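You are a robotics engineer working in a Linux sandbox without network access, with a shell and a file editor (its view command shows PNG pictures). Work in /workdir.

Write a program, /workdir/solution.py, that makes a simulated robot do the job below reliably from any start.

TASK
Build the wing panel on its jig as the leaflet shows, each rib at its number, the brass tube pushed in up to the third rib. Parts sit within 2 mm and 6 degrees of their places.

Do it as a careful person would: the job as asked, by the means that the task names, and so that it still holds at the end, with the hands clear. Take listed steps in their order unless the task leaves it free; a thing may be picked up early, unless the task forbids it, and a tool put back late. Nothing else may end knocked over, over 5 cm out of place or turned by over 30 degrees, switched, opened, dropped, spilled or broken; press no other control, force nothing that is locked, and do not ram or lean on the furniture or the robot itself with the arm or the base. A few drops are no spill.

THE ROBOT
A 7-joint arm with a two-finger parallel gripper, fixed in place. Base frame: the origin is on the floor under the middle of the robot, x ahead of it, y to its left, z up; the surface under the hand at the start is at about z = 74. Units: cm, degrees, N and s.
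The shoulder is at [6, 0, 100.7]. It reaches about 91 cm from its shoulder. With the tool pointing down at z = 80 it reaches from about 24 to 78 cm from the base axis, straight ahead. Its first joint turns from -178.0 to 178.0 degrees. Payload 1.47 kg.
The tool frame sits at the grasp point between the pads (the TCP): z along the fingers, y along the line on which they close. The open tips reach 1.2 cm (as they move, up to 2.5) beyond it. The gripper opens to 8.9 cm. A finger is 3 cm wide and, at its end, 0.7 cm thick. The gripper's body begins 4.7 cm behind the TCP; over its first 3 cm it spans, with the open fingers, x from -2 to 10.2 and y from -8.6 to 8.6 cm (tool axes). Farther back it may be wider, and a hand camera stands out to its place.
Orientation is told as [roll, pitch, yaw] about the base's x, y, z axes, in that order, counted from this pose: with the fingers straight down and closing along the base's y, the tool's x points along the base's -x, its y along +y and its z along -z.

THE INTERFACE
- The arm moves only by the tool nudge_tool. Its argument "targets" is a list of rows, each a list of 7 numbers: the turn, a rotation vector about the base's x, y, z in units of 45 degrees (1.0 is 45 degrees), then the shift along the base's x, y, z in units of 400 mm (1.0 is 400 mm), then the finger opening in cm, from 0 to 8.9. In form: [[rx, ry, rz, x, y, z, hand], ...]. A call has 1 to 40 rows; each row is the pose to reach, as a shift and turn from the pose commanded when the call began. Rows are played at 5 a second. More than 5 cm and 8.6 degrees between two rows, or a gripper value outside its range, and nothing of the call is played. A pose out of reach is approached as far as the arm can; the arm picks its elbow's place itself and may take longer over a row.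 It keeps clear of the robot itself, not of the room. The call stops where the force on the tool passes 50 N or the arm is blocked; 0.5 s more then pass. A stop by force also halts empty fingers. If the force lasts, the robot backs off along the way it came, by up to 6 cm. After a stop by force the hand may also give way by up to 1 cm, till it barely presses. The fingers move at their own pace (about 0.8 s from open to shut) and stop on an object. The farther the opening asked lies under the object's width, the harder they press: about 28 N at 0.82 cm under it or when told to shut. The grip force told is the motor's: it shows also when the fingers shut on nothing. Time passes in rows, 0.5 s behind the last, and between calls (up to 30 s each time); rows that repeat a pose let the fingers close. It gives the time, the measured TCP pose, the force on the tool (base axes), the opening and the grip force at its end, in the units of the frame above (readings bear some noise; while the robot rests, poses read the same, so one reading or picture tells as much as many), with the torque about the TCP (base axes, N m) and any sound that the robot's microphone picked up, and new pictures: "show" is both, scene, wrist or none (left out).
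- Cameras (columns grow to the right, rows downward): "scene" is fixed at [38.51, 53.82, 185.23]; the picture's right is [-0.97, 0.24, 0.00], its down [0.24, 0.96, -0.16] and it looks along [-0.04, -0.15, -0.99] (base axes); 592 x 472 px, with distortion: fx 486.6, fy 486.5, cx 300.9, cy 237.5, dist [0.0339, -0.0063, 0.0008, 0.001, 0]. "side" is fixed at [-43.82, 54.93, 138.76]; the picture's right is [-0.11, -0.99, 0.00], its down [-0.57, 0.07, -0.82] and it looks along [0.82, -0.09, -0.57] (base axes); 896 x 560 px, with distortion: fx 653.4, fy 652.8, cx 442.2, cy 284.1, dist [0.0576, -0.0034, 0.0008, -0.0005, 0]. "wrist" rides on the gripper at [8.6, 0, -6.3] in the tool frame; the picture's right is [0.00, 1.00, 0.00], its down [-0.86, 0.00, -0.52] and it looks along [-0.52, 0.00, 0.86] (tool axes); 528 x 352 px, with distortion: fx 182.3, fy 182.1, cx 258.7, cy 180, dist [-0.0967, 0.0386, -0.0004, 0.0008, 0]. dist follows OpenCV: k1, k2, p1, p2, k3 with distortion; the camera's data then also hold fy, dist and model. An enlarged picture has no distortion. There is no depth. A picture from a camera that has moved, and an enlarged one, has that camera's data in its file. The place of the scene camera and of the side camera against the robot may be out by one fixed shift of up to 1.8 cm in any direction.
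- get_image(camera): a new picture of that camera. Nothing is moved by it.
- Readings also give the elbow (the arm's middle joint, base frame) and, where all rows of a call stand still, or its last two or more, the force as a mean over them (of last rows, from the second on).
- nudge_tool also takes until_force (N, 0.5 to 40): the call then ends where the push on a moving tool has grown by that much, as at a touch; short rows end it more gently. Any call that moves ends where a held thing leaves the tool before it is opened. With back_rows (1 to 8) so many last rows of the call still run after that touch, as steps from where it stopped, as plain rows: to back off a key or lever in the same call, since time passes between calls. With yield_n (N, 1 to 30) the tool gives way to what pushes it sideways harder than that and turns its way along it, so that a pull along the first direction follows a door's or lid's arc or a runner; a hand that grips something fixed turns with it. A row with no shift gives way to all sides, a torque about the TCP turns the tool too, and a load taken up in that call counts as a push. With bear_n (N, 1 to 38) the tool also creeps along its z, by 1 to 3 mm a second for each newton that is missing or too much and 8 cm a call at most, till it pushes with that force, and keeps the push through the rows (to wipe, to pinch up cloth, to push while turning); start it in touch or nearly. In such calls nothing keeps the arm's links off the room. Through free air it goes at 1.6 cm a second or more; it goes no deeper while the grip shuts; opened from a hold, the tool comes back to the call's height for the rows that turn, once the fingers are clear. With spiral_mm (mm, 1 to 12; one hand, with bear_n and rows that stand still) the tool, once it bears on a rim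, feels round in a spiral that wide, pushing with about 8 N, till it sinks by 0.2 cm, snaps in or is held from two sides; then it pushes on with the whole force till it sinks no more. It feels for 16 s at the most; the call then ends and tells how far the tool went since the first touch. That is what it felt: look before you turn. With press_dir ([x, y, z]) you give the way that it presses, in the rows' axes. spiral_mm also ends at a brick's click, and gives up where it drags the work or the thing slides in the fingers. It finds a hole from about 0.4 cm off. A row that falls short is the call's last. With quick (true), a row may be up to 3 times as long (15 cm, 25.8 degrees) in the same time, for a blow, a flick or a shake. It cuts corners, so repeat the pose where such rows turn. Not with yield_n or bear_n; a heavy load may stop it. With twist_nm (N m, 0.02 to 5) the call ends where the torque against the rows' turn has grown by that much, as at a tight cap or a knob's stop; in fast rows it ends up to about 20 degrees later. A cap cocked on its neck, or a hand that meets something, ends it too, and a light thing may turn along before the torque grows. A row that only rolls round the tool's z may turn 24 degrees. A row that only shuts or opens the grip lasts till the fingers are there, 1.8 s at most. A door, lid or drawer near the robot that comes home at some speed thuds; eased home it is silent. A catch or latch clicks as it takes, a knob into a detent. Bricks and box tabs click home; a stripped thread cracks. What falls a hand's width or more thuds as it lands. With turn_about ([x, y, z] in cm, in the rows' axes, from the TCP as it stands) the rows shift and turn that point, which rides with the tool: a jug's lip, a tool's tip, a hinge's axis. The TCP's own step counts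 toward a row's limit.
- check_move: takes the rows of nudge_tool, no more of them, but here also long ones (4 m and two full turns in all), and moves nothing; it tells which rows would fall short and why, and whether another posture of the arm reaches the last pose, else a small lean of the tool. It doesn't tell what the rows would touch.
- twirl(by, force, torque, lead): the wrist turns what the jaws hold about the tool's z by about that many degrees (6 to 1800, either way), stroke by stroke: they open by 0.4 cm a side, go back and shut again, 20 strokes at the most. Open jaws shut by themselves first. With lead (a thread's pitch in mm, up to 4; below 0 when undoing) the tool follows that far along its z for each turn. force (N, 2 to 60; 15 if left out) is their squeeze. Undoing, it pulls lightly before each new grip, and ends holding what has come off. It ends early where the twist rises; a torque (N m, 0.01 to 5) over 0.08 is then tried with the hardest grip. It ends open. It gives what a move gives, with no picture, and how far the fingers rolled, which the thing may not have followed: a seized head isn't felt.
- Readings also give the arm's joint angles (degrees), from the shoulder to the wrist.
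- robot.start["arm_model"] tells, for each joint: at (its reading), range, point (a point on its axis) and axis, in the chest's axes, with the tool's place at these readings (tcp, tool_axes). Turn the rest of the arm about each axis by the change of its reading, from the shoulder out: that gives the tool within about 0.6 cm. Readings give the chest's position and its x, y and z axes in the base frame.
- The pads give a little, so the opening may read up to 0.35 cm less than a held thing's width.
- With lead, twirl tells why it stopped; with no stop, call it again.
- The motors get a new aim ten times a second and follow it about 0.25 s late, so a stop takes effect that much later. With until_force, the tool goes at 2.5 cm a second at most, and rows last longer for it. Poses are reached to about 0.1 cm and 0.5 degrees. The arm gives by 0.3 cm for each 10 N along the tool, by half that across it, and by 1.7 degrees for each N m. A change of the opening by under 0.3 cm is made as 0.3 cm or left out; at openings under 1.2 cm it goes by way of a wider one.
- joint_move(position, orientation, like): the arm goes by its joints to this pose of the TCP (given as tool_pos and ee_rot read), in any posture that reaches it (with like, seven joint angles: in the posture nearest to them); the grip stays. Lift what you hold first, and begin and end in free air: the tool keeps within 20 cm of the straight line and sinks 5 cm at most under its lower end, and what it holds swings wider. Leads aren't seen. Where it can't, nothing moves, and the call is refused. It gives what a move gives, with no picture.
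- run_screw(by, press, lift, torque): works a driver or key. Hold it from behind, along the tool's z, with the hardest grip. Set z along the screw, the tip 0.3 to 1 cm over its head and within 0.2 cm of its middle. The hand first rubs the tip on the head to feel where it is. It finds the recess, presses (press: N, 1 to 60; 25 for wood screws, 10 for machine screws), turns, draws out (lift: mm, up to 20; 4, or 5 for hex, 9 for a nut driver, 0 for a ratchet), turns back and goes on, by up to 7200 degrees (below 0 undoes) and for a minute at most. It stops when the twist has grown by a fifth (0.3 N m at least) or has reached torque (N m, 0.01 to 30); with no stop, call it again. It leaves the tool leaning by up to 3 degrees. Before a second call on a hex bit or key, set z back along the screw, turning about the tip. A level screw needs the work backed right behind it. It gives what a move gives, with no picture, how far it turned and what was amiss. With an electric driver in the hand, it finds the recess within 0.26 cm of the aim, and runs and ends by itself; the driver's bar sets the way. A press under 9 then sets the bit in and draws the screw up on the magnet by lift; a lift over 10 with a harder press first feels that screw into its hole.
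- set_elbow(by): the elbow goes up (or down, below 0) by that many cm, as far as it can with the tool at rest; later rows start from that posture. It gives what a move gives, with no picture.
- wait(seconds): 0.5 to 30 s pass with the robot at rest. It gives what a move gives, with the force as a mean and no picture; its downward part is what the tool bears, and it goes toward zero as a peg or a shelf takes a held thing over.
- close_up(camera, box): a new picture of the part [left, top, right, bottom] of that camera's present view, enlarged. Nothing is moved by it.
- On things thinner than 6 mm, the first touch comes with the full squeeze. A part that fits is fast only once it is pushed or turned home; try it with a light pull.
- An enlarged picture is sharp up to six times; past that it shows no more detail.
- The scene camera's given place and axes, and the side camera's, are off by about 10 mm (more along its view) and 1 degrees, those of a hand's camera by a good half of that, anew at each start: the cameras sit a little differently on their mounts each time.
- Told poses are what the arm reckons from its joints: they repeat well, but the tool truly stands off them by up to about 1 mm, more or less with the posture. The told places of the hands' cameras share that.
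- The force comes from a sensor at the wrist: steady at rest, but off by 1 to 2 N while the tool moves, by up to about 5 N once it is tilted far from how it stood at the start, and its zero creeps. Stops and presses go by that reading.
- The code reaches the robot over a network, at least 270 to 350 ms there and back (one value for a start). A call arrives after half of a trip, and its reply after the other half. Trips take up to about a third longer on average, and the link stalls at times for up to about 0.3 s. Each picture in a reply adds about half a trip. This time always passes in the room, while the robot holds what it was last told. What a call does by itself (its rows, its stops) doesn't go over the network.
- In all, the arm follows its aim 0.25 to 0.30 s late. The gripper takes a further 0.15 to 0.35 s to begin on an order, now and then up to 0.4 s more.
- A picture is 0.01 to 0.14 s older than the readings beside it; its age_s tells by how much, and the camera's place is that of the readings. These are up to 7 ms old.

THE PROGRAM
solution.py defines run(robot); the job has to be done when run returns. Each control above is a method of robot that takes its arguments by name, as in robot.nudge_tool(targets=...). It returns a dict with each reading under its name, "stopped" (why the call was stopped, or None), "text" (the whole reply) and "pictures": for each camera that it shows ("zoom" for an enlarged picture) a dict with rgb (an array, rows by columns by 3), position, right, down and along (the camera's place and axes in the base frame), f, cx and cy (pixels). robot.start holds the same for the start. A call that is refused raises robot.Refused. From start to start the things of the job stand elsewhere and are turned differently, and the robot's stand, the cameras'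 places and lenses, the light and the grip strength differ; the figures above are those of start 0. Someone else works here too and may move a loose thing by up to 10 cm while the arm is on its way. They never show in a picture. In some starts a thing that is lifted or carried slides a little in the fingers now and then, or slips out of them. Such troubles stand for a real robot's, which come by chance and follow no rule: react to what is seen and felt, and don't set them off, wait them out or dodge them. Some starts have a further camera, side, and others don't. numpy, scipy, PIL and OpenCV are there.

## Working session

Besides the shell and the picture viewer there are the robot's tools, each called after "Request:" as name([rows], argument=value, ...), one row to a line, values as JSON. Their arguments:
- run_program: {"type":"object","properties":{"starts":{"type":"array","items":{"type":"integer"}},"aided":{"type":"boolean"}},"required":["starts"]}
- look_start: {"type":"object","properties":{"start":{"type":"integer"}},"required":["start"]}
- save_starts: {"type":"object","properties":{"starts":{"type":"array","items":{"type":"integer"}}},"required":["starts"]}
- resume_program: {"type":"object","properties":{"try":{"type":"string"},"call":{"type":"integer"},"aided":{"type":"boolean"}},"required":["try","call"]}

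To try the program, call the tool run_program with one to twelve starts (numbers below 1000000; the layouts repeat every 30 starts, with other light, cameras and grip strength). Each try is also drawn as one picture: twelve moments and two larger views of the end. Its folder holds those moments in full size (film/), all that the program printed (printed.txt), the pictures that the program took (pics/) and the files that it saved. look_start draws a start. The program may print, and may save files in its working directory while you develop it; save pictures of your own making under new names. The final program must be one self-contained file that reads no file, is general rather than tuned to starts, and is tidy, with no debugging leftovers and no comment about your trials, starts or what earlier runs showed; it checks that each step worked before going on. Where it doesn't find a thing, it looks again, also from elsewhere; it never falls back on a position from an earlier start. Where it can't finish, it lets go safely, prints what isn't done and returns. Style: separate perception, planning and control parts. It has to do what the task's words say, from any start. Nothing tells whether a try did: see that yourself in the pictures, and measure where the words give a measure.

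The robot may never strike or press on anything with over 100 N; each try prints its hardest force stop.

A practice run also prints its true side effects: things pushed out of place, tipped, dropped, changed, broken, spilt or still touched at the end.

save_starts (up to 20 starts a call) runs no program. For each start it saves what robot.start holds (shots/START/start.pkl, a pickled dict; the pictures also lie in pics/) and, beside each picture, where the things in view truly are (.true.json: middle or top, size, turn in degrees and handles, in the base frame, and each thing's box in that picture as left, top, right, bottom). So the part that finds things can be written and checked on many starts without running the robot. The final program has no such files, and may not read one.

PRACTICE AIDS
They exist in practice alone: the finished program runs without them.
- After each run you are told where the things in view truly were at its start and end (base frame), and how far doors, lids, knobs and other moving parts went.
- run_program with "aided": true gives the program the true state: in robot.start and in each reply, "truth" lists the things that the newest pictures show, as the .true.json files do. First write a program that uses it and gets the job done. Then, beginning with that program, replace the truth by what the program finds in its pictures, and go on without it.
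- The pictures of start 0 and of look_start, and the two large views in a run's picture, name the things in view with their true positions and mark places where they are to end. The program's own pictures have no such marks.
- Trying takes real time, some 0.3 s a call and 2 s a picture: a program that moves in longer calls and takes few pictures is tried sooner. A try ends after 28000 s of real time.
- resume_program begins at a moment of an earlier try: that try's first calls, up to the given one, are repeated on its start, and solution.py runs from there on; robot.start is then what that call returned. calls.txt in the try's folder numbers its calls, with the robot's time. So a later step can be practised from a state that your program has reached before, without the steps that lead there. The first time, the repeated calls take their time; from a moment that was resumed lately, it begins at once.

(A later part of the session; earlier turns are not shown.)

```bash
cd /workdir; cat src/50_plan.py
```

```text
# ======================================================================================
# Planning: grasps and places
# ======================================================================================

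UP = np.array([0.0, 0.0, 1.0])
SAFE_HEIGHT = 6.6       # what travels stays over this
SAG = 0.06              # how far a carried part may come to hang down, for each cm from the fingers
TUBE_STUB = 1.3         # the tube is let go this far short of W3, and then pushed
TURNING_LEAN = 62       # a quarter turn begins at this lean, so that the camera ends clear of the mat
TURNING_DROP = 0.3
TURNING_YAWS = (-35, -65)       # a lying part is laid so for its quarter turn, which suits the wrist
SHOVE_RUN_UP = 0.8
OVERHANG = 1.3          # a flat rib that sticks out this far over a stand's side tips up against it
PARKING = [(33, -10), (39, -10), (28, -10), (33, -15), (-32, -15.3), (33, 13), (-32, 13)]


def hand(heading, lean=0.0):
    """The tool pointing down with its camera toward `heading`; a lean swings the tips that way."""
    return turn("z", heading) @ turn("x", 180) @ turn("y", lean)


def split_heading(tool):
    """A tool's heading, and the least tilt that takes the upright tool to it."""
    tilt = Rotation.align_vectors([tool[:3, 2]], [-UP])[0]
    return bearing(tilt.inv().apply(tool[:3, 0])), tilt.as_rotvec(degrees=True)


def lowest(bodies):
    return min(carry(frame, shape.corners if shape in (PALM, CAMERA_BODY) else shape.points)[:, 2].min()
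               for shape, frame in bodies)


def raised(frame, height):
    return shift(z=height) @ frame


def drawn_back(tool, distance):
    """The pose moved as nearly upward as the plane of the pads allows."""
    return shift(*distance * unit(UP - tool[2, 1] * tool[:3, 1])) @ tool


@dataclass
class Grasp:
    grip: np.ndarray            # the tool's pose in the part's frame
    width: float
    cost: float = 0.0
    shallow: bool = False       # whether the tips have to feel their way down to the ground
    swing: np.ndarray = None    # how the shutting pads move the part, in its own frame

    def gripped(self, frame):
        """Where a part that lay at that pose is once the pads have shut."""
        return frame if self.swing is None else frame @ self.swing

    def tool(self, frame):
        return self.gripped(frame) @ self.grip

    @property
    def span(self):
        """The room that the part takes between the open pads."""
        return self.width if self.swing is None else self.width + 0.9


@dataclass
class Move:
    action: str                 # "seat", "thread", "lay", "straighten", "trim" or "shove"
    part: Part
    grasp: Grasp
    opening: float              # of the fingers on their way to the part
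    target: np.ndarray          # where the part is let go


def is_alike(move, other):
    """Whether two moves take hold of the same part in much the same way."""
    if move.part is not other.part or move.action != other.action:
        return False
    first, second = move.grasp.grip, other.grasp.grip
    if move.action not in ("lay", "shove"):
        return np.allclose(first, second)
    tips = carry(first - second, (0, 0, finger_reach(move.grasp.width)))
    return np.linalg.norm(tips) < 0.7 and abs(first[:3, 1] @ second[:3, 1]) > 0.9


def cheapest(grasps):
    return sorted(grasps, key=lambda grasp: grasp.cost)


def pinch(tips, axes, width, cost=0.0):
    return Grasp(shift(*tips) @ axes @ shift(z=-finger_reach(width)), width, cost)


def squared(hold, planned):
    """A part's pose in the tool's frame once the pads have pressed it flat between them, as planned."""
    normal = hold[:3, :3] @ planned[1, :3]
    result = pose(hold[:3, 3], Rotation.align_vectors([(0, 1, 0)], [normal])[0].as_matrix() @ hold[:3, :3])
    result[1, 3] = planned[1, 3]
    return result


def corner_rise(lean):
    """How far the middle of a leaning finger tip lies over its lower corner."""
    return FINGER_WIDTH / 2 * abs(np.sin(np.radians(lean)))


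def seating_grasps(part):
    """The grasps with which a part can be put in its place."""
    if part.kind == "rib":
        return [pinch((0, y, z + corner_rise(lean)), hand(90, lean), RIB_THICKNESS, lean / 20 + abs(y - 2.7) / 4 + z)
                for lean in range(0, 45, 5) for y in (2.7, 3.4, 2.12, 4.5, 0.8, 6.3) for z in (0.3, 0.9)]
    if part.kind == "tube":
        return [pinch((-x, 0, -0.5), hand(180), 0.6, x) for x in (6.2, 6.45)]
    if part.kind == "mount":
        return [pinch((x, 0, z), hand(heading, lean), 2.0, abs(x) + z + abs(lean) / 20)
                for heading in (180, 0) for x in (0, 0.35, -0.35) for z in (-0.3, -0.1, 0.1) for lean in (0, 12, -12)]
    if part.kind == "servo":
        return [pinch((x, 0, 0.25), hand(heading), 1.2, abs(x)) for heading in (180, 0) for x in (0, 0.35, -0.35)]
    side = part.shape.most[1] * 2
    return [pinch((x, 0, -side / 2 - depth), hand(heading), side, abs(x) / 12 + (heading == 0) * 0.1 - depth)
            for heading in (180, 0) for x in RIB_PITCH * np.array([0, 1, -1]) for depth in (0.55, 0.2, -0.1)]


def pinches(shape, frame, axis, centre, offsets, insets, leans):
    """Yields grasps from above that shut along one axis of a shape which lies at that pose. They sit
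    at the offsets from the centre, and the tips stay short of the shape's underside by the insets."""
    rise, across, reach = frame[2, :3], np.eye(3)[axis], np.ptp(shape.corners, axis=0).max() / 2 + 1
    down = unit(rise[axis] * across - rise)
    for side, offset in itertools.product((1, -1) if abs(rise[axis]) < 0.75 else (), offsets):
        upright = pose(centre, np.c_[side * np.cross(across, down), side * across, down]) @ shift(x=offset)
        points = carry(inverse(upright), shape.points)
        depths = points[np.abs(points[:, 0]) < FINGER_WIDTH / 2, 2]
        for inset, lean in itertools.product(insets if len(depths) else (), leans):
            tips = upright @ shift(z=depths.max() - inset - corner_rise(lean)) @ turn("y", lean)
            points = carry(inverse(tips), shape.points)
            bite = points[(np.abs(points[:, 0]) < FINGER_WIDTH / 2) & (points[:, 2] < 0)]
            depth = -bite[:, 2].min(initial=0)
            if 0.17 < depth < 3.7 and (width := np.ptp(bite[:, 1])) > 0.25:
                cost = 2 * abs(offset) / reach + abs(lean) / 25 + inset + 0.4 / depth + width / 8 + 2 * abs(rise[axis])
                grip = tips @ shift(0, bite[:, 1].min() + width / 2, -finger_reach(width))
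                yield Grasp(grip, width, cost, depth < 0.45)


def handling_grasps(part):
    """Grasps for taking a part, however it lies, to where it can be gripped anew."""
    shape, frame, origin = part.shape, part.pose, np.zeros(3)
    if part.kind in LONG:
        return list(pinches(shape, frame, 1, origin, shape.most[0] * np.linspace(-0.6, 0.6, 9), (-0.3, 0.1), (0, 20, -20)))
    if part.kind in SMALL:
        return [grasp for axis in range(3) for grasp in
                pinches(shape, frame, axis, origin, 0.8 * np.arange(-4, 5), (0.15, 0.45, 0.8, 1.5), (0, 25, -25, 45, -45))]
    edges = pinches(shape, frame, 2, origin, 1.2 * np.arange(-10, 11), (0.1,), (0, 12, -12, 24, -24))
    tilt = np.degrees(np.arctan2(frame[2, 0], abs(frame[2, 2]))) * np.sign(frame[2, 2])
    swing = shift(z=1.6) @ turn("y", np.clip(tilt, -25, 25)) @ shift(z=-1.6) if abs(tilt) > 8 else None
    faces = pinches(shape, frame if swing is None else frame @ swing, 0, (0, 1.5, 0), 1.5 * np.arange(-4, 5),
                    (0.5, 0.9, 1.3, 1.75), (0, 15, -15, 30, -30)) if abs(tilt) < 65 else ()
    return [*(replace(grasp, swing=swing) for grasp in faces),
            *(replace(grasp, cost=grasp.cost + 3) for grasp in edges if grasp.width > 1.3)]


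def fingers_behind(part, way):
    """Yields poses of the shut fingers from which they shove a part that way, as grasps."""
    course = shift(*landmarks(part, part.pose)[1]) @ turn("z", bearing(way))
    points = carry(inverse(course), carry(part.pose, part.shape.points))
    for side, aside, lift in itertools.product((90, -90, 0, 180), (0, 0.9, -0.9), (0.1, 0.6)):
        half_width, half_depth = (FINGER_WIDTH / 2, 0.7) if side % 180 else (0.7, FINGER_WIDTH / 2)
        met = points[np.abs(points[:, 1] - aside) < half_width - 0.2]
        rear = met[met[:, 0] < met[:, 0].min(initial=0) + 0.5]
        if len(rear) and np.ptp(rear[:, 2]) > lift + 0.15:
            tips = course @ shift(rear[:, 0].min() - half_depth - SHOVE_RUN_UP, aside, rear[:, 2].min() + lift)
            grasp = pinch((0, 0, 0), inverse(part.pose) @ tips @ hand(side), 0)
            yield replace(grasp, shallow=np.ptp(rear[:, 2]) < 0.5)


def laid(part, axes, x=0.0, y=0.0):
    """The pose of a part that rests on the mat with its middle at that place, turned as `axes`."""
    points = carry(axes, part.shape.points)
    low, high = points.min(axis=0), points.max(axis=0)
    return shift(x - (low[0] + high[0]) / 2, y - (low[1] + high[1]) / 2, -low[2]) @ axes


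def resting_axes(frame):
    """How a small part that lies so is to be laid down: with the same side up, and ready
    for a quarter turn toward upright from the +x side."""
    axis = np.abs(frame[2, :3]).argmax()
    up, ahead = np.eye(3)[axis] * np.sign(frame[2, axis]), np.eye(3)[0 if axis == 2 else 2]
    return pose(axes=np.array([ahead, np.cross(up, ahead), up]))


def is_upright(frame):
    return resting_axes(frame)[2, 2] > 0.5


def turning_grasp(part):
    """A grasp for the quarter turn, as deep as the mat allows before and after it."""
    axes = resting_axes(part.pose)
    corners = carry(axes, part.shape.corners)
    x, _, z = corners.min(axis=0) + 0.14
    tips = (x - TURNING_DROP + corner_rise(90 - TURNING_LEAN), 0, z + corner_rise(TURNING_LEAN))
    grasp = pinch(tips, hand(180, TURNING_LEAN), np.ptp(corners[:, 1]))
    return Grasp(inverse(axes) @ grasp.grip, grasp.width)


def rests(part, frame):
    """Places, the best first, where a part that is now at that pose can be laid down to be gripped anew."""
    if part.kind == "rib":
        stands = sorted(STANDS, key=lambda x: abs(x - 20))
        tipping = [shift(x + side * (STAND_WIDTH / 2 + OVERHANG), 3.3, STAND_TOP + RIB_THICKNESS / 2) @ turn("y", -90 * side)
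                   for x in stands for side in (1, -1)]
        return [shift(x, STAND_LINE, STAND_FLOOR) for x in stands] + tipping
    if part.kind == "tube":
        return [shift(*CRADLE) @ shift(x=x) @ turn("z", yaw) for x in (-0.2, -1.3) for yaw in (0, 180)]
    if part.kind in RODS:
        return [shift(0, y, RACK_TOP + part.shape.most[2]) @ turn("z", yaw)
                for y in (-12.2, -9.1, -15.3, -5.9) for yaw in (0, 180)]
    yaws = (0, 180) if is_upright(frame) else TURNING_YAWS
    return [laid(part, turn("z", yaw) @ resting_axes(frame), x, y) for x, y in PARKING for yaw in yaws]


def parkings(part, hold, width):
    """Poses in which a part, held so by an upright tool, comes down on the open mat."""
    frames = [laid(part, pose(axes=(hand(heading) @ hold)[:3, :3]), x, y) for heading in (180, 0) for x, y in PARKING]
    return [raised(frame, max(0.0, 0.15 - lowest(finger_bodies(frame @ inverse(hold), width)))) for frame in frames]


def nearest_twin(part, frame):
    """Of the poses that look alike for this part, the one most like its seat's. A rod is taken
    to lie level across its width."""
    if part.kind in ("rib", "servo"):
        return frame
    if part.kind in LONG:
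        across = unit(np.cross(UP, frame[:3, 0]))
        frame = pose(frame[:3, 3], np.c_[frame[:3, 0], across, np.cross(frame[:3, 0], across)])
    return frame if frame[0, 0] > 0 else frame @ turn("z", 180)


def landmarks(part, frame):
    """A part's one end, its middle and its other end."""
    middle = (part.shape.least + part.shape.most) / 2
    half = (part.shape.most - part.shape.least) / 2
    return carry(frame, middle + np.outer((-1, 0, 1), half * (half == half.max())))


def displacement(part, frame, other):
    return np.linalg.norm(landmarks(part, frame) - landmarks(part, other), axis=1).max()


def is_within(part, frame, limits, angle=180):
    """Whether a part's landmarks are that near to where that pose has them, along the three axes."""
    return (part.pose is not None and gap(part.pose, frame)[1] < angle
            and (np.abs(landmarks(part, part.pose) - landmarks(part, frame)) < limits).all())


def is_in_stand(part):
    return any(is_within(part, shift(x, STAND_LINE, STAND_FLOOR), (0.3, 2.5, 0.3), 8) for x in STANDS)


def is_threaded(part):
    """Whether the part is the tube and runs through the holes of W1 and W2."""
    return part.kind == "tube" and is_within(part, part.seat, (4.2, 0.4, 0.4))


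def is_askew(part):
    """Whether the part is a rib that stands in its clips, but leans."""
    return part.kind == "rib" and is_within(part, part.seat, (0.45, 0.3, 0.25), 18) and not is_seated(part)


def is_free_to_slide(part):
    """Whether the part is one of the upper rods, which have no end stops."""
    return part.kind in RODS and part.seat[2, 3] > SLOT_FLOOR + 1


def is_adrift(part):
    """Whether the part is an upper rod that lies in its notches, but too far along them."""
    return is_free_to_slide(part) and is_within(part, part.seat, (2.0, 0.25, 0.2)) and not is_seated(part)


def is_seated(part):
    if part.kind == "tube":
        return is_within(part, part.seat, (0.3, 0.4, 0.4))
    along = min(0.105 + 0.01 * len(part.visited), 0.17) if is_free_to_slide(part) else 0.3
    return is_within(part, part.seat, (along, 0.25, 0.2), 4 if part.kind == "rib" else 5)


def is_astray(part):
    """Whether the part lies on the jig, away from its seat."""
    return (part.pose is not None and not (part.done or is_askew(part) or is_adrift(part) or is_threaded(part))
            and (ground_height(*landmarks(part, part.pose)[:, :2].T) == JIG_TOP).any())


def room_among(bodies, tool, opening):
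    """The gap that the gripper keeps to the bodies on its way down to the pose."""
    least = 0.5
    for distance in (0, 0.7, 1.5, 3):
        if least > 0:
            least = clearance(gripper_bodies(drawn_back(tool, distance), opening), bodies, least)
    return least


def lies_under(part, frame, others):
    lifted = [(part.shape, raised(frame, height)) for height in np.arange(0.3, 3, 0.15)]
    return clearance(lifted, [(other.shape, other.pose) for other in others], 0.1) < -0.04


def next_probe(felt, first, span):
    """Where to feel for a seat next, or None: by the deepest try so far, on the side to which the part
    was pushed there. `felt` lists each try's place, how far it fell short, and that push."""
    if not felt:
        return first
    least = min(short for _, short, _ in felt)
    place, _, push = next(result for result in felt if result[1] < least + 0.05)
    lattice = [first + 0.08 * np.array(steps) for steps in itertools.product(*(range(-count, count + 1) for count in span))]
    fresh = [probe for probe in lattice if not any(np.allclose(probe, result[0]) for result in felt)]
    return min(fresh, key=lambda probe: np.linalg.norm(probe - place - 0.04 * np.clip(push, -1.5, 1.5)), default=None)


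# ======================================================================================
# Planning: ways and moves
# ======================================================================================

class Planner:
    """Chooses views, grasps and ways, from the arm's build and from what stands on the table."""

    def __init__(self, model, parts):
        points, axes = np.array(model["point"]), np.array(model["axis"])
        self.span = np.linalg.norm(points[3] - points[1]) + np.linalg.norm(points[5] - points[3])
        offset = np.array(model["tcp"]) - points[5]
        self.hand_length = abs(offset @ axes[6])
        self.wrist_offset = np.linalg.norm(np.cross(offset, axes[6]))
        self.shoulder = None        # known once the board is
        self.parts = parts

    # ---------------------------------------------------------------- the arm

    def twist(self, tool):
        """The tool's heading against the direction in which the arm points."""
        return wrap(split_heading(tool)[0] - bearing(tool[:3, 3] - self.shoulder))

    def reaches(self, tool):
        flange = carry(tool, (0, 0, -self.hand_length))
        inward = self.shoulder - flange
        wrist = flange + self.wrist_offset * unit(inward - (inward @ tool[:3, 2]) * tool[:3, 2])
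        stretch = np.linalg.norm(wrist - self.shoulder)
        return tool[2, 2] < -0.4 and 20 < stretch < self.span - 1.3 and abs(self.twist(tool)) < 160

    def rolled(self, hold, frame):
        """A hold of the tube, rolled about its axis as far as the arm needs to take it to that pose."""
        holds = [hold @ turn("x", -roll) for roll in (0, 6, 12, 18)]
        return next((rolled for rolled in holds if self.reaches(frame @ inverse(rolled))), holds[-1])

    def clear_pose(self):
        """A pose high over the board, straight ahead of the shoulder."""
        return shift(self.shoulder[0], 0, 30) @ hand(90)

    def aloft(self, tool, load=None):
        """The pose raised, if need be, to where the hand and its load pass over everything."""
        low = lowest(gripper_bodies(tool, 2.0))
        if load:
            low = min(low, lowest([(load[0], tool @ load[1])]) - SAG * lever_arms(load[0]).max())
        return raised(tool, max(0.0, SAFE_HEIGHT - low))

    def way(self, start, twist, goal, opening, load=None):
        """Poses from `start`, where the wrist has the given twist, over everything to above the goal."""
        ends = [self.aloft(tool, load) for tool in (start, goal)]
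        twists = (twist, self.twist(goal))
        headings = [bearing(tool[:3, 3] - self.shoulder) + angle for tool, angle in zip(ends, twists)]
        headings = [near + wrap(split_heading(tool)[0] - near) for tool, near in zip(ends, headings)]
        tilts = [split_heading(tool)[1] for tool in ends]
        swing = max(abs(headings[1] - headings[0]), np.linalg.norm(tilts[1] - tilts[0]))
        count = 2 + int(max(gap(*ends)[0] / 8, swing / 15))
        for bow in (0, -4, 4, -8, -14):
            poses = []
            for share in np.linspace(0, 1, count):
                place = ends[0][:3, 3] * (1 - share) + ends[1][:3, 3] * share + (0, bow * np.sin(np.pi * share), 0)
                tilt = motion(np.r_[0, 0, 0, tilts[0] * (1 - share) + tilts[1] * share])
                tool = shift(*place) @ tilt @ hand(headings[0] * (1 - share) + headings[1] * share)
                poses.append(self.aloft(tool, load))
            bodies = [body for tool in poses[1:-1] for body in gripper_bodies(tool, opening)]
            bodies += [(load[0], tool @ load[1]) for tool in poses[1:-1] if load]
            if clearance(bodies, KEEP_OUT) > 0.3:
                break
        return poses

    def viewpoint(self, mount, target, headings, distance, leans):
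        """A free pose from which the camera looks at the target, for the first heading that has one."""
        for heading, lean, extra in itertools.product(headings, (*leans, 15, 30, 42), (0, 4)):
            axes = hand(heading, lean)
            tool = self.aloft(shift(*(target - carry(axes @ mount, (0, 0, distance + extra)))) @ axes)
            if self.reaches(tool) and clearance(gripper_bodies(tool, WIDE_OPEN), KEEP_OUT) > 0.5:
                return tool
        return None

    # ---------------------------------------------------------------- room

    def room(self, part, tool, opening):
        return room_among(surroundings(self.parts, part), tool, opening)

    def has_room(self, part, tool, opening, least):
        return self.reaches(tool) and self.reaches(raised(tool, 6)) and self.room(part, tool, opening) > least

    def widest_opening(self, part, tool, width, spare):
        """The opening that leaves most room on both sides of the fingers, and that room."""
        room, opening = max((min(extra / 2, self.room(part, tool, width + extra)), width + extra) for extra in spare)
        return opening, room

    def unplaced(self, without):
        return [part for part in self.parts if part is not without and part.pose is not None and not part.done]

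    def is_built_in(self, part, frame):
        """Whether that pose is about the part's seat, and a part of a later step is seated on it."""
        later = [other for other in self.parts[self.parts.index(part) + 1:] if other.done]
        return displacement(part, frame, part.seat) < 1 and lies_under(part, frame, later)

    def is_pinned(self, part):
        """Whether the part can't be lifted without lifting another."""
        if part.kind != "tube" and displacement(part, part.pose, part.seat) < 1:
            return self.is_built_in(part, part.pose) or lies_under(part, part.pose, self.unplaced(part))
        return lies_under(part, part.pose, [other for other in self.parts if other is not part and other.pose is not None])

    def vacant(self, part, targets, ignored=None):
        """Those of the targets that are free; first those that leave room for the fingers beside the other loose parts."""
        others = [(other.shape, other.pose) for other in self.unplaced(part) if other is not ignored]
        gaps = [(clearance([(part.shape, target)], others, 2.2), target) for target in targets
                if clearance([(part.shape, target)], FURNITURE, 0.1) > -0.05]
        return [target for room, target in sorted(gaps, key=lambda pair: -pair[0]) if room > (0.2 if part.kind == "rib" else 2.1)]

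    # ---------------------------------------------------------------- moves

    def openings(self, part, grasps, least):
        """Yields the grasps that leave the fingers that much room, the best first, each with its opening."""
        for grasp in cheapest(grasps):
            tool = drawn_back(grasp.tool(part.pose), 0.2 * grasp.shallow)
            if self.has_room(part, tool, grasp.span, least):
                opening, room = self.widest_opening(part, tool, grasp.span, (1.3, 0.9, 0.6, 0.4))
                if room > least:
                    yield grasp, opening

    def transfers(self, action, part, grasps, targets, least):
        """Yields the moves that take a part to one of the targets or, without any, to the open mat."""
        for grasp, opening in self.openings(part, grasps, least):
            for target in self.vacant(part, parkings(part, inverse(grasp.grip), grasp.width)) if targets is None else targets:
                if self.has_room(part, drawn_back(target @ grasp.grip, 0.2 * grasp.shallow), grasp.width + 0.5, least / 2):
                    yield Move(action, part, grasp, opening, target)
                    break

    def straightenings(self, part):
        """Yields moves that pinch a leaning rib upright where it stands."""
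        grasps = [replace(grasp, swing=inverse(part.pose) @ part.seat) for grasp in seating_grasps(part)]
        for grasp, opening in self.openings(part, grasps, 0.1):
            yield Move("straighten", part, grasp, opening, part.seat)

    def rightings(self, part):
        """Yields moves that give a small part a quarter turn toward upright, if it lies flat."""
        axes = resting_axes(part.pose)
        yaw = turn("z", bearing(part.pose[:3, :3] @ axes[0, :3]))
        if not is_upright(part.pose) and gap(pose(axes=part.pose[:3, :3]), yaw @ axes)[1] < 15:
            spots = [laid(part, yaw @ turn("y", -90) @ axes, x, y) for x, y in PARKING]
            targets = [raised(spot, TURNING_DROP) for spot in self.vacant(part, spots)]
            yield from self.transfers("lay", part, [turning_grasp(part)], targets, 0.05)

    def clearings(self, part, grasps, movable, places=()):
        """Yields moves that take some of the movable parts from over a part, from where a grasp
        of it needs room, or from places where it might be laid."""
        fixed = surroundings([other for other in self.parts if other not in movable], part)
        tools = ((grasp.tool(part.pose), grasp) for grasp in cheapest(grasps))
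        fingers = (finger_bodies(tool, grasp.span + 1.3) for tool, grasp in tools
                   if self.reaches(tool) and room_among(fixed, drawn_back(tool, 0.2 * grasp.shallow), grasp.span + 0.6) > 0.22)
        frames = [*places, *(raised(part.pose, height) for height in (0, 0.5, 1))]
        needed = [(part.shape, frame) for frame in frames] + next(fingers, [])

        def leeway(other, frame):
            return clearance([(other.shape, frame)], needed, 0.35)

        for other in movable:
            if leeway(other, other.pose) < 0.2 and not self.is_pinned(other):
                spots = rests(other, other.pose)
                if other.kind in RODS:
                    lines = sorted([other.pose[1, 3], *np.arange(-15.8, -5.2, 0.7)], key=lambda y: abs(y - other.pose[1, 3]))
                    spots = [shift(x, y, RACK_TOP + other.shape.most[2]) for y in lines if y < -5.2 for x in (0, -4.7, 4.7)]
                spots = [spot for spot in self.vacant(other, spots, part) if leeway(other, spot) > 0.25]
                yield from self.transfers("lay", other, handling_grasps(other), spots, 0.1)

    def shoves(self, part, grasps):
        """Yields moves that slide a part, before the shut fingers, to where one of its best grasps has room;
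        without any grasps, just as far as it will go."""
        others, grasps = surroundings(self.parts, part), cheapest(grasps)[:12]
        first, _, last = landmarks(part, part.pose)
        for distance, angle in itertools.product((1, 2, 4, 7, 11) if grasps else (14, 7, 3), (90, 270, 180, 0)):
            way = turn("z", bearing(last - first) + angle)[:3, 0]
            frames = [shift(*length * way) @ part.pose for length in np.arange(distance, -0.1, -0.5)]
            if (np.abs(landmarks(part, frames[0])[1, :2]) < (BENCH_END - 5, 16)).all() \
                    and clearance([(part.shape, raised(frame, 0.15)) for frame in frames], others, 0.1) > -0.06 \
                    and (not grasps or any(self.has_room(part, drawn_back(grasp.tool(frames[0]), 0.2), grasp.span + 0.9, 0.22)
                                           for grasp in grasps)):
                clear = (grasp for grasp in fingers_behind(part, way)
                         if all(self.has_room(part, raised(grasp.tool(frame), 0.2), 0, 0.1) for frame in frames[::-1]))
                for grasp in itertools.islice(clear, 1):
                    yield Move("shove", part, grasp, 0.0, shift(*SHOVE_RUN_UP * way) @ frames[0])

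    def moves(self, part):
        """Yields the moves that bring a part nearer to its seat, the best first."""
        if is_askew(part):
            yield from self.straightenings(part)
        if is_adrift(part):
            yield from self.transfers("trim", part, seating_grasps(part), [part.seat], 0.1)
        if self.is_built_in(part, part.pose):
            return
        action, seat = ("thread", shift(x=-TUBE_STUB) @ part.seat) if part.kind == "tube" else ("seat", part.seat)
        is_due = all(other.done for other in self.parts[:self.parts.index(part)])
        grasps, pinned = handling_grasps(part), self.is_pinned(part)
        elsewhere = [rest for rest in self.vacant(part, rests(part, part.pose))
                     if displacement(part, nearest_twin(part, rest), part.pose) > 1]
        elsewhere.sort(key=lambda rest: sum(displacement(part, rest, old) < 1 for old in part.visited[1:]))
        for least in () if pinned else (0.22, 0.07):
            if is_due and (part.kind != "rib" or is_in_stand(part)):
                yield from self.transfers(action, part, seating_grasps(part), [seat], least)
            if part.kind in SMALL:
                yield from self.rightings(part)
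            yield from self.transfers("lay", part, grasps, elsewhere, least)
            yield from self.clearings(part, grasps, self.unplaced(part))
        if pinned:
            yield from self.clearings(part, grasps, self.unplaced(part))
        else:
            small = [other for other in self.unplaced(part) if other.kind in SMALL]
            yield from self.clearings(part, [], small, rests(part, part.pose) if part.kind == "rib" else ())
            yield from self.transfers("lay", part, grasps, None, 0.07)
        yield from self.shoves(part, grasps)
        seated = [other for other in self.parts if other.done and not self.is_built_in(other, other.seat)]
        yield from self.transfers("lay", part, grasps if pinned else [], None, 0.07)
        yield from self.clearings(part, grasps, self.unplaced(part) + seated)
        yield from self.shoves(part, [])

    def way_out(self, part, frame, hold, width):
        """A place where a held part, now at that pose, can be laid down."""
        fallback = parkings(part, hold, width)
        return next((rest for rest in self.vacant(part, rests(part, frame) + fallback)
                     if self.has_room(part, drawn_back(rest @ inverse(hold), 0.2), width + 0.5, 0)), fallback[0])
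```

```bash
cd /workdir; cat src/00_head.py src/60_control.py src/70_scout.py
```

```text
"""Builds the wing panel on its jig.

The order is the leaflet's: lower spar, ribs W1 to W8, servo mount, servo, stringers and
upper spar, joiner tube. Every part is found in the hand camera's pictures by fitting its
outline, is carried to its place as the camera sees the jig from there, is set down by feel
and is checked where it sits.

Lengths are in cm and angles in degrees. Poses are 4 x 4 matrices, in the board's frame
unless named otherwise: x along the span from W1 to W8, y from the ribs' noses to their
tails, z up from the green mat.
"""
import contextlib
import copy
import itertools
from collections import Counter
from dataclasses import dataclass, replace

import cv2
import numpy as np
from scipy import ndimage
from scipy.optimize import least_squares
from scipy.spatial.transform import Rotation


class Trouble(Exception):
    """A step did not work out."""


class Slip(Trouble):
    """What was held has left the fingers."""


# ======================================================================================
# Control
# ======================================================================================

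class Arm:
    """Moves the tool through poses given in the board's frame."""

    def __init__(self, robot):
        self.robot = robot
        self.board = np.eye(4)                  # the board's pose in the base frame
        self._read(robot.start)
        self.home = pose(self._measured[:3, 3], Rotation.from_matrix(
            np.transpose(np.dot(robot.start["arm_model"]["tool_axes"], robot.start["chest axes"]))).as_matrix())
        self._aim = self.home
        self.opening = self.width

    def _read(self, reply):
        axes = Rotation.from_euler("xyz", reply["ee_rot"], degrees=True).as_matrix() @ np.diag([-1.0, 1.0, -1.0])
        self._measured = pose(reply["tool_pos"], axes)
        self._force = np.array(reply.get("mean force", reply["wrist_force"]), float)
        self.width = reply["grip_width"]
        self.joints = reply["joint angles"]

    @property
    def tool(self):
        return inverse(self.board) @ self._measured

    @property
    def aim(self):
        return inverse(self.board) @ self._aim

    @property
    def force(self):
        return self._force @ self.board[:3, :3]

    @property
    def is_holding(self):
        return self.width > self.opening + 0.12

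    def _rows(self, goals):
        spins = Rotation.from_matrix([goal[:3, :3] @ self._aim[:3, :3].T for goal in goals]).as_rotvec(degrees=True)
        return [[float(value) for value in (*spin / 45, *(goal[:3, 3] - self._aim[:3, 3]) / 40, self.opening)]
                for spin, goal in zip(spins, goals)]

    def _play(self, goals, **options):
        """Plays one row for each pose. Tells whether they ran to their end."""
        try:
            reply = self.robot.nudge_tool(targets=self._rows(goals), **options)
        except self.robot.Refused as refusal:
            raise Trouble(f"the robot refused a move: {refusal}") from None
        self._read(reply)
        short = any(key.startswith("out of reach") for key in reply)
        if short or reply["stopped"] or "stopped" in reply["text"]:
            self._aim = self._measured
            if "left the tool" in reply["text"]:
                raise Slip("it slipped out of the fingers")
            if short:
                raise Trouble("the arm does not reach there")
            return False
        self._aim = goals[-1]
        return True

    def can_follow(self, poses):
        chosen = np.unique(np.linspace(0, len(poses) - 1, 40).round().astype(int))
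        try:
            reply = self.robot.check_move(targets=self._rows([self.board @ poses[k] for k in chosen]))
        except self.robot.Refused:
            return False
        return "would fall short" not in reply["text"]

    def follow(self, poses, stride=4.0, guard=None, rest=1):
        """Goes through the poses in rows of `stride` cm. With a guard it stops at a touch of that
        force and returns False."""
        goals, last = [], self._aim
        for goal in poses:
            goal = self.board @ goal
            distance, angle = gap(last, goal)
            count = int(np.ceil(max(distance / stride, angle / min(8.0, 4 * stride), 0.01)))
            goals += [blend(last, goal, (k + 1) / count) for k in range(count)]
            last = goal
        goals += [last] * rest
        while goals:
            count = next((k for k, goal in enumerate(goals[:40]) if gap(self._aim, goal)[1] > 165), 40)
            if not self._play(goals[:count], **({"until_force": guard} if guard else {})):
                if guard:
                    return False
                raise Trouble("the arm was stopped on its way")
            goals = goals[count:]
        return True

    def settle(self, goal, stride=2.0):
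        """Goes to a pose in free air, and takes out what is left of the error."""
        self.follow([goal], stride)
        for _ in range(2):
            distance, angle = gap(self.tool, goal)
            if distance < 0.05 and angle < 0.2:
                break
            self._aim = self._measured
            self.follow([goal], stride)

    def steer(self, point, place, guard):
        """Takes a point that rides with the tool along x to the place, in short steps that each take
        out some of the error so far. Returns False at a touch."""
        start = carry(self.tool, point)[0]
        for x in np.linspace(start, place[0], 2 + int(abs(place[0] - start) / 0.6))[1:]:
            error = (x, *place[1:]) - carry(self.tool, point)
            if not self.follow([shift(*error * (1, 0.4, 0.4)) @ self.aim], 0.3, guard):
                return False
        return True

    def change_posture(self, goal, joints):
        """Goes to a pose in free air by the joints, into the posture nearest to those joint angles."""
        goal = self.board @ goal
        angles = Rotation.from_matrix(goal[:3, :3] @ np.diag([-1.0, 1.0, -1.0])).as_euler("xyz", degrees=True)
        try:
            self._read(self.robot.joint_move(position=goal[:3, 3].tolist(), orientation=angles.tolist(), like=joints))
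        except self.robot.Refused:
            return
        self._aim = self._measured

    def set_fingers(self, opening):
        self.opening = float(np.clip(opening, 0, WIDE_OPEN))
        self._play([self._aim] * 3)
        for _ in range(3):
            before = self.width
            if abs(self.width - self.opening) < 0.1:
                break
            self._play([self._aim] * 2)
            if abs(self.width - before) < 0.06:
                break


class Pilot:
    """Takes the hand, and what it holds, from place to place."""

    def __init__(self, robot, parts):
        model = robot.start["arm_model"]
        self.arm = Arm(robot)
        self.eye = Eye(robot, self.arm)
        self.planner = Planner(model, parts)
        self._shoulder = np.array(robot.start["chest position"]) + model["point"][1]
        self.held = None        # the part in the fingers
        self.hold = None        # its pose in the tool's frame

    def set_board(self, board):
        self.arm.board = board
        self.planner.shoulder = carry(inverse(board), self._shoulder)

    def _way(self, goal):
        arm = self.arm
        twist = wrap(self.planner.twist(arm.aim) + arm.joints[-1]) - arm.joints[-1]
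        if self.held:
            return self.planner.way(arm.aim, twist, goal, arm.width, (self.held.shape, self.hold))
        return self.planner.way(arm.aim, twist, goal, WIDE_OPEN)

    def travel(self, goal):
        """Goes up, across and down to above the goal, or to the goal if that is high enough.
        An empty hand opens on the way, which clears the camera's view."""
        self.unwind()
        poses = self._way(goal)
        if poses[0][2, 3] > self.arm.aim[2, 3] + 0.3:
            self.arm.follow(poses[:1], 1.5, rest=0)
        if not self.held:
            self.arm.opening = WIDE_OPEN
        self.arm.follow(poses, 3.0 if self.held else 4.5)

    def unwind(self):
        """Takes an empty hand back to a plain posture if the arm's joints have wound up against each other."""
        arm, home = self.arm, self.planner.clear_pose()
        if not self.held and (np.abs(arm.joints[:5:2]) > (130, 100, 100)).any():
            aloft = self.planner.aloft(arm.aim)
            with contextlib.suppress(Trouble):
                arm.follow([aloft, raised(aloft, max(0.0, home[2, 3] - 6 - aloft[2, 3]))], 2.0)
            if arm.tool[2, 3] > aloft[2, 3] - 1:
                direction = bearing(carry(arm.board, home[:3, 3]) - self._shoulder)
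                arm.change_posture(home, [float(direction), 10.0, 0.0, 95.0, 0.0, 75.0, 0.0])

    def can_do(self, move):
        """Asks the robot whether the arm gets through the whole of a move."""
        grasp = move.grasp
        there, goal = grasp.tool(move.part.pose), move.target @ grasp.grip
        onward = self.planner.way(there, self.planner.twist(there), goal, grasp.width, (move.part.shape, inverse(grasp.grip)))
        return self.arm.can_follow([*self._way(there), there, *onward, goal])

    def look_from(self, target, headings, distance, leans=(0,)):
        """Brings the camera to look at the target. Tells whether that could be done."""
        tool = self.planner.viewpoint(self.eye.mount, np.array(target, float), headings, distance, leans)
        for _ in range(0 if tool is None else 2):
            with contextlib.suppress(Trouble):
                self.travel(tool)
                return True
        return False

    def jig_offset(self):
        """The jig's pose as the arm's readings have it from here."""
        view = self.eye.wide()
        bodies = [(part.shape, part.pose) for part in self.planner.parts if part.pose is not None]
        if self.held:
            bodies.append((self.held.shape, view.tool @ self.hold))
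        fit = fit_shape([view], JIG, np.eye(4), (0.08, 0.08, 0.03, 0.04, 0.04, 0.15), bodies)
        return fit.pose if fit.match > 0.4 else np.eye(4)

    def near_views(self, part, frame):
        """Enlarged pictures of a part at or under the fingers."""
        points = carry(frame, part.shape.points[::5])
        if part.kind in SMALL:
            return [self.eye.close(points)]
        ahead = carry(inverse(self.arm.tool), points)[:, 0]
        groups = [points[ahead > 1.5], points[ahead < (0 if part.kind == "rib" else 1.5)]]
        return [self.eye.close(group, 0.5) for group in groups if len(group)]


# ======================================================================================
# Looking about
# ======================================================================================

GOOD_MATCH = 0.45
SEARCH_STOPS = (24, 43, 0, -22, -40)        # along the board
THREE_SIDES = ((180, 160, 200, 135), (90, 110, 70), (0, 20, 45))


class Scout:
    """Finds the jig and the parts, and measures the parts where they sit."""

    def __init__(self, robot, pilot, parts):
        self.robot, self.pilot, self.parts = robot, pilot, parts
        self.arm, self.eye = pilot.arm, pilot.eye

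    def of_kind(self, *kinds):
        return [part for part in self.parts if part.kind in kinds]

    # ---------------------------------------------------------------- the jig

    def sight_jig(self):
        """Brings the camera over the jig and corrects the board's pose by what it sees."""
        views = [View(picture) for picture in self.robot.start["pictures"].values()]
        for distance in (30, 38, 34):
            self.pilot.set_board(find_board(views))
            self.pilot.look_from((0, 4, JIG_TOP), (90,), distance)
            view = self.eye.wide()
            fit = find_jig(view, np.eye(4))
            if fit.match > GOOD_MATCH:
                self.pilot.set_board(self.arm.board @ shift(*fit.pose[:3, 3]) @ turn("z", bearing(fit.pose[:3, 0])))
                return
            view.camera = view.told
            views = [view, View(self.robot.get_image(camera="scene")["pictures"]["scene"])]
        raise Trouble("the jig was not found")

    def calibrate(self):
        """Finds the board's exact pose and how the camera sits on the hand."""
        arm = self.arm
        sightings = []
        for x, heading, lean in ((0, 180, 0), (6, 135, 0), (0, 90, 15), (-6, 45, 0), (0, 0, 0), (0, 90, 0)):
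            if self.pilot.look_from((x, 6.5, JIG_TOP), (heading,), 21, (lean,)):
                view = self.eye.wide()
                fit = find_jig(view, np.eye(4))
                if fit.match > GOOD_MATCH:
                    sightings.append((view, fit.pose))
        if len(sightings) < 4:
            raise Trouble("the jig was not seen clearly enough")
        above = shift(0, 7, JIG_TOP + finger_reach(0) + 2) @ hand(90)
        self.pilot.travel(above)
        arm.set_fingers(0)
        arm.follow([above], 0.5, guard=4)
        if arm.follow([raised(above, -4)], 0.12, guard=3):
            raise Trouble("the jig's top was not felt")
        level = arm.tool[2, 3] - finger_reach(0) - JIG_TOP
        self.eye.mount, correction = calibrate(sightings, self.eye.mount, level)
        self.pilot.set_board(arm.board @ correction)

    # ---------------------------------------------------------------- the parts, where they are kept

    def survey_ribs(self):
        sightings = {}
        for stands in np.reshape(STANDS, (-1, 2)):
            if self.pilot.look_from((stands.mean(), 6, 1.8), (180, 160), 19, (-10, 0)):
                view = self.eye.close([(x, y, z) for x in stands for y in (-3, 15) for z in (0.6, 3)], 0.5)
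                sightings.update({x: [view] for x in stands})
        for rib, frame in name_ribs(sightings, self.of_kind("rib")).items():
            rib.pose = frame

    def survey_rods(self):
        self.pilot.look_from((0, -11, RACK_TOP), (90,), 21, (20,))
        wide = self.eye.wide()
        ends = [self.eye.close([(x * side, y, 1.5) for x in (11, 19.5) for y in (-16, -5)], 0.5) for side in (-1, 1)]
        for kind, guess in reversed(scan_rack(wide)):
            part = next((part for part in self.of_kind(kind) if part.pose is None), None)
            if part:
                fit = fit_part(ends, part, guess, resting_play(part), FURNITURE)
                if fit.match > 0.35:
                    part.pose = fit.pose

    def survey_tube(self):
        tube, = self.of_kind("tube")
        self.pilot.look_from(CRADLE, (90, 45), 17)
        view = self.eye.close(CRADLE + tube.shape.corners, 1.5)
        fit = fit_part([view], tube, shift(*CRADLE), resting_play(tube), FURNITURE)
        if fit.match > GOOD_MATCH:
            tube.pose = fit.pose

    def survey(self):
        self.survey_rods()
        self.survey_tube()
        self.survey_ribs()
        self.search(self.of_kind(*SMALL)[::-1], SEARCH_STOPS[:2])

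    # ---------------------------------------------------------------- the parts, anywhere

    def look_around(self, points, margin, distance):
        """Enlarged pictures of the points from up to three sides."""
        middle = (np.min(points, axis=0) + np.max(points, axis=0)) / 2
        return [self.eye.close(points, margin) for headings in THREE_SIDES if self.pilot.look_from(middle, headings, distance)]

    def examine(self, part, guess):
        """Looks closely at where a part is thought to be, and gives it its pose if it is there.
        If it lies off the pictures' middle, it is looked at once more."""
        for _ in range(2):
            points = carry(guess, part.shape.corners)
            views = self.look_around(points, 2.2, max(17, 0.6 * np.ptp(points, axis=0).max()))
            part.pose = locate(views, part, guess, surroundings(self.parts, part)) if len(views) > 1 else None
            if part.pose is None or np.linalg.norm((landmarks(part, part.pose) - landmarks(part, guess))[1]) < 2.5:
                break
            guess = part.pose

    def search(self, parts, stops):
        """Looks for the parts from over one stop after another."""
        for x in stops:
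            missing = [part for part in parts if part.pose is None]
            views = self.look_around([(x + dx, y, 0) for dx in (-15, 15) for y in (-17, 17)], 1, 28) if missing else []
            for part in missing if views else ():
                silhouettes, tried = Silhouettes(views, part, surroundings(self.parts)), []
                while part.pose is None and len(tried) < 3 and (guesses := silhouettes.poses(tried)):
                    self.examine(part, guesses[0])
                    tried.append(landmarks(part, guesses[0])[1])

    def find(self, part):
        """Looks for a part where it was last known to be, and then all over the bench."""
        part.pose, stops = None, SEARCH_STOPS
        if part.trace is not None:
            self.examine(part, part.trace)
            x = float(np.clip(part.trace[0, 3], min(stops), max(stops)))
            stops = [x, *sorted(stops, key=lambda stop: abs(stop - x))]
        self.search([part], stops)
        if part.pose is None:
            raise Trouble(f"the {part.name} was not found")

    # ---------------------------------------------------------------- the parts on the jig

    def inspect(self, parts):
        """Measures parts against the jig, each from two directions or more, and notes whether they are seated."""
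        points = np.vstack([carry(part.seat, part.shape.points) for part in parts])
        low, high = points[:, 0].min(), points[:, 0].max()
        stations = np.linspace(low + 4.5, high - 4.5, 2 + (len(parts) > 1)) if high - low > 15 else [(low + high) / 2]
        sides = [(45, -15), (135, -15)] if any(part.kind not in LONG for part in parts) else [(90, -15)]
        sides += [(210, 0)] if any(part.kind in LONG for part in parts) else []
        views = []
        for k, x in enumerate(stations):
            near = points[np.abs(points[:, 0] - x) < 7.5]
            for heading, lean in sides[::-1 if k % 2 else 1]:
                if self.pilot.look_from((near.min(axis=0) + near.max(axis=0)) / 2, (heading, 90), 19, (lean, 0)):
                    view = self.eye.close(near)
                    view.camera = inverse(self.pilot.jig_offset()) @ view.camera
                    views.append(view)
        for part in parts:
            spread = np.r_[0.2, 0.2, 0.2, np.minimum(3, 12 / lever_arms(part.shape))]
            spread[3] *= part.kind not in LONG
            if part.kind == "tube":
                spread *= (1, 0.3, 0.2, 0, 0.2, 0.3)
            fits = [fit_part(views, part, part.seat, share * spread, surroundings(self.parts, part))
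                    for share in ((0.25, 1) if part.kind in RODS else (1,))]
            fit = max(fits, key=lambda fit: fit.match)
            part.pose, part.trace = fit.pose if fit.match > 0.4 else None, part.seat
            part.done = is_seated(part)

    def review(self):
        """Checks all that has been seated; what seems amiss gets a second look of its own. A part
        with others seated on it can't have left its place, though a rib may have come to lean."""
        seated = [part for part in self.parts if part.done]
        if seated:
            self.inspect(seated)
        for part in reversed(seated):
            if not part.done:
                self.inspect([part])
            if not part.done and not is_askew(part) and self.pilot.planner.is_built_in(part, part.seat):
                part.pose, part.done = part.seat, True
```

```bash
cd /workdir; ls runs; ls runs/027* | head -30
```

```text
002_start0
003_start0
004_start0
005_start0
006_start0
007_start0
008_start4
009_start4
010_start4
011_start4
012_start0
013_start0
013_start1
014_start1
014_start2
014_start3
014_start6
014_start8
014_start9
015_start0
015_start3
016_start3
017_start3
018_start3
019_start30
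019_start31
019_start32
019_start33
019_start34
019_start35
020_start30
020_start31
020_start32
020_start33
020_start34
020_start35
021_start0
021_start1
021_start3
021_start4
021_start8
021_start9
022_start1
022_start4
023_start60
023_start61
023_start62
023_start63
023_start64
023_start66
023_start68
023_start69
024_start65
024_start67
025_start10
025_start11
025_start12
025_start13
025_start14
025_start15
026_start11
027_start16
027_start17
027_start18
027_start19
027_start20
027_start21
runs/027_start16:
calls.txt
cp_0_1.pkl
cp_10_1.pkl
cp_11_1.pkl
cp_11_2.pkl
cp_12_1.pkl
cp_12_2.pkl
cp_12_3.pkl
cp_12_4.pkl
cp_13_1.pkl
cp_13_2.pkl
cp_13_3.pkl
cp_13_4.pkl
cp_13_5.pkl
cp_13_6.pkl
cp_13_7.pkl
cp_14_1.pkl
cp_14_2.pkl
cp_14_3.pkl
cp_14_4.pkl
cp_14_5.pkl
cp_14_6.pkl
cp_1_1.pkl
cp_2_1.pkl
cp_2_2.pkl
cp_3_1.pkl
cp_4_1.pkl
cp_5_1.pkl
cp_6_1.pkl
```

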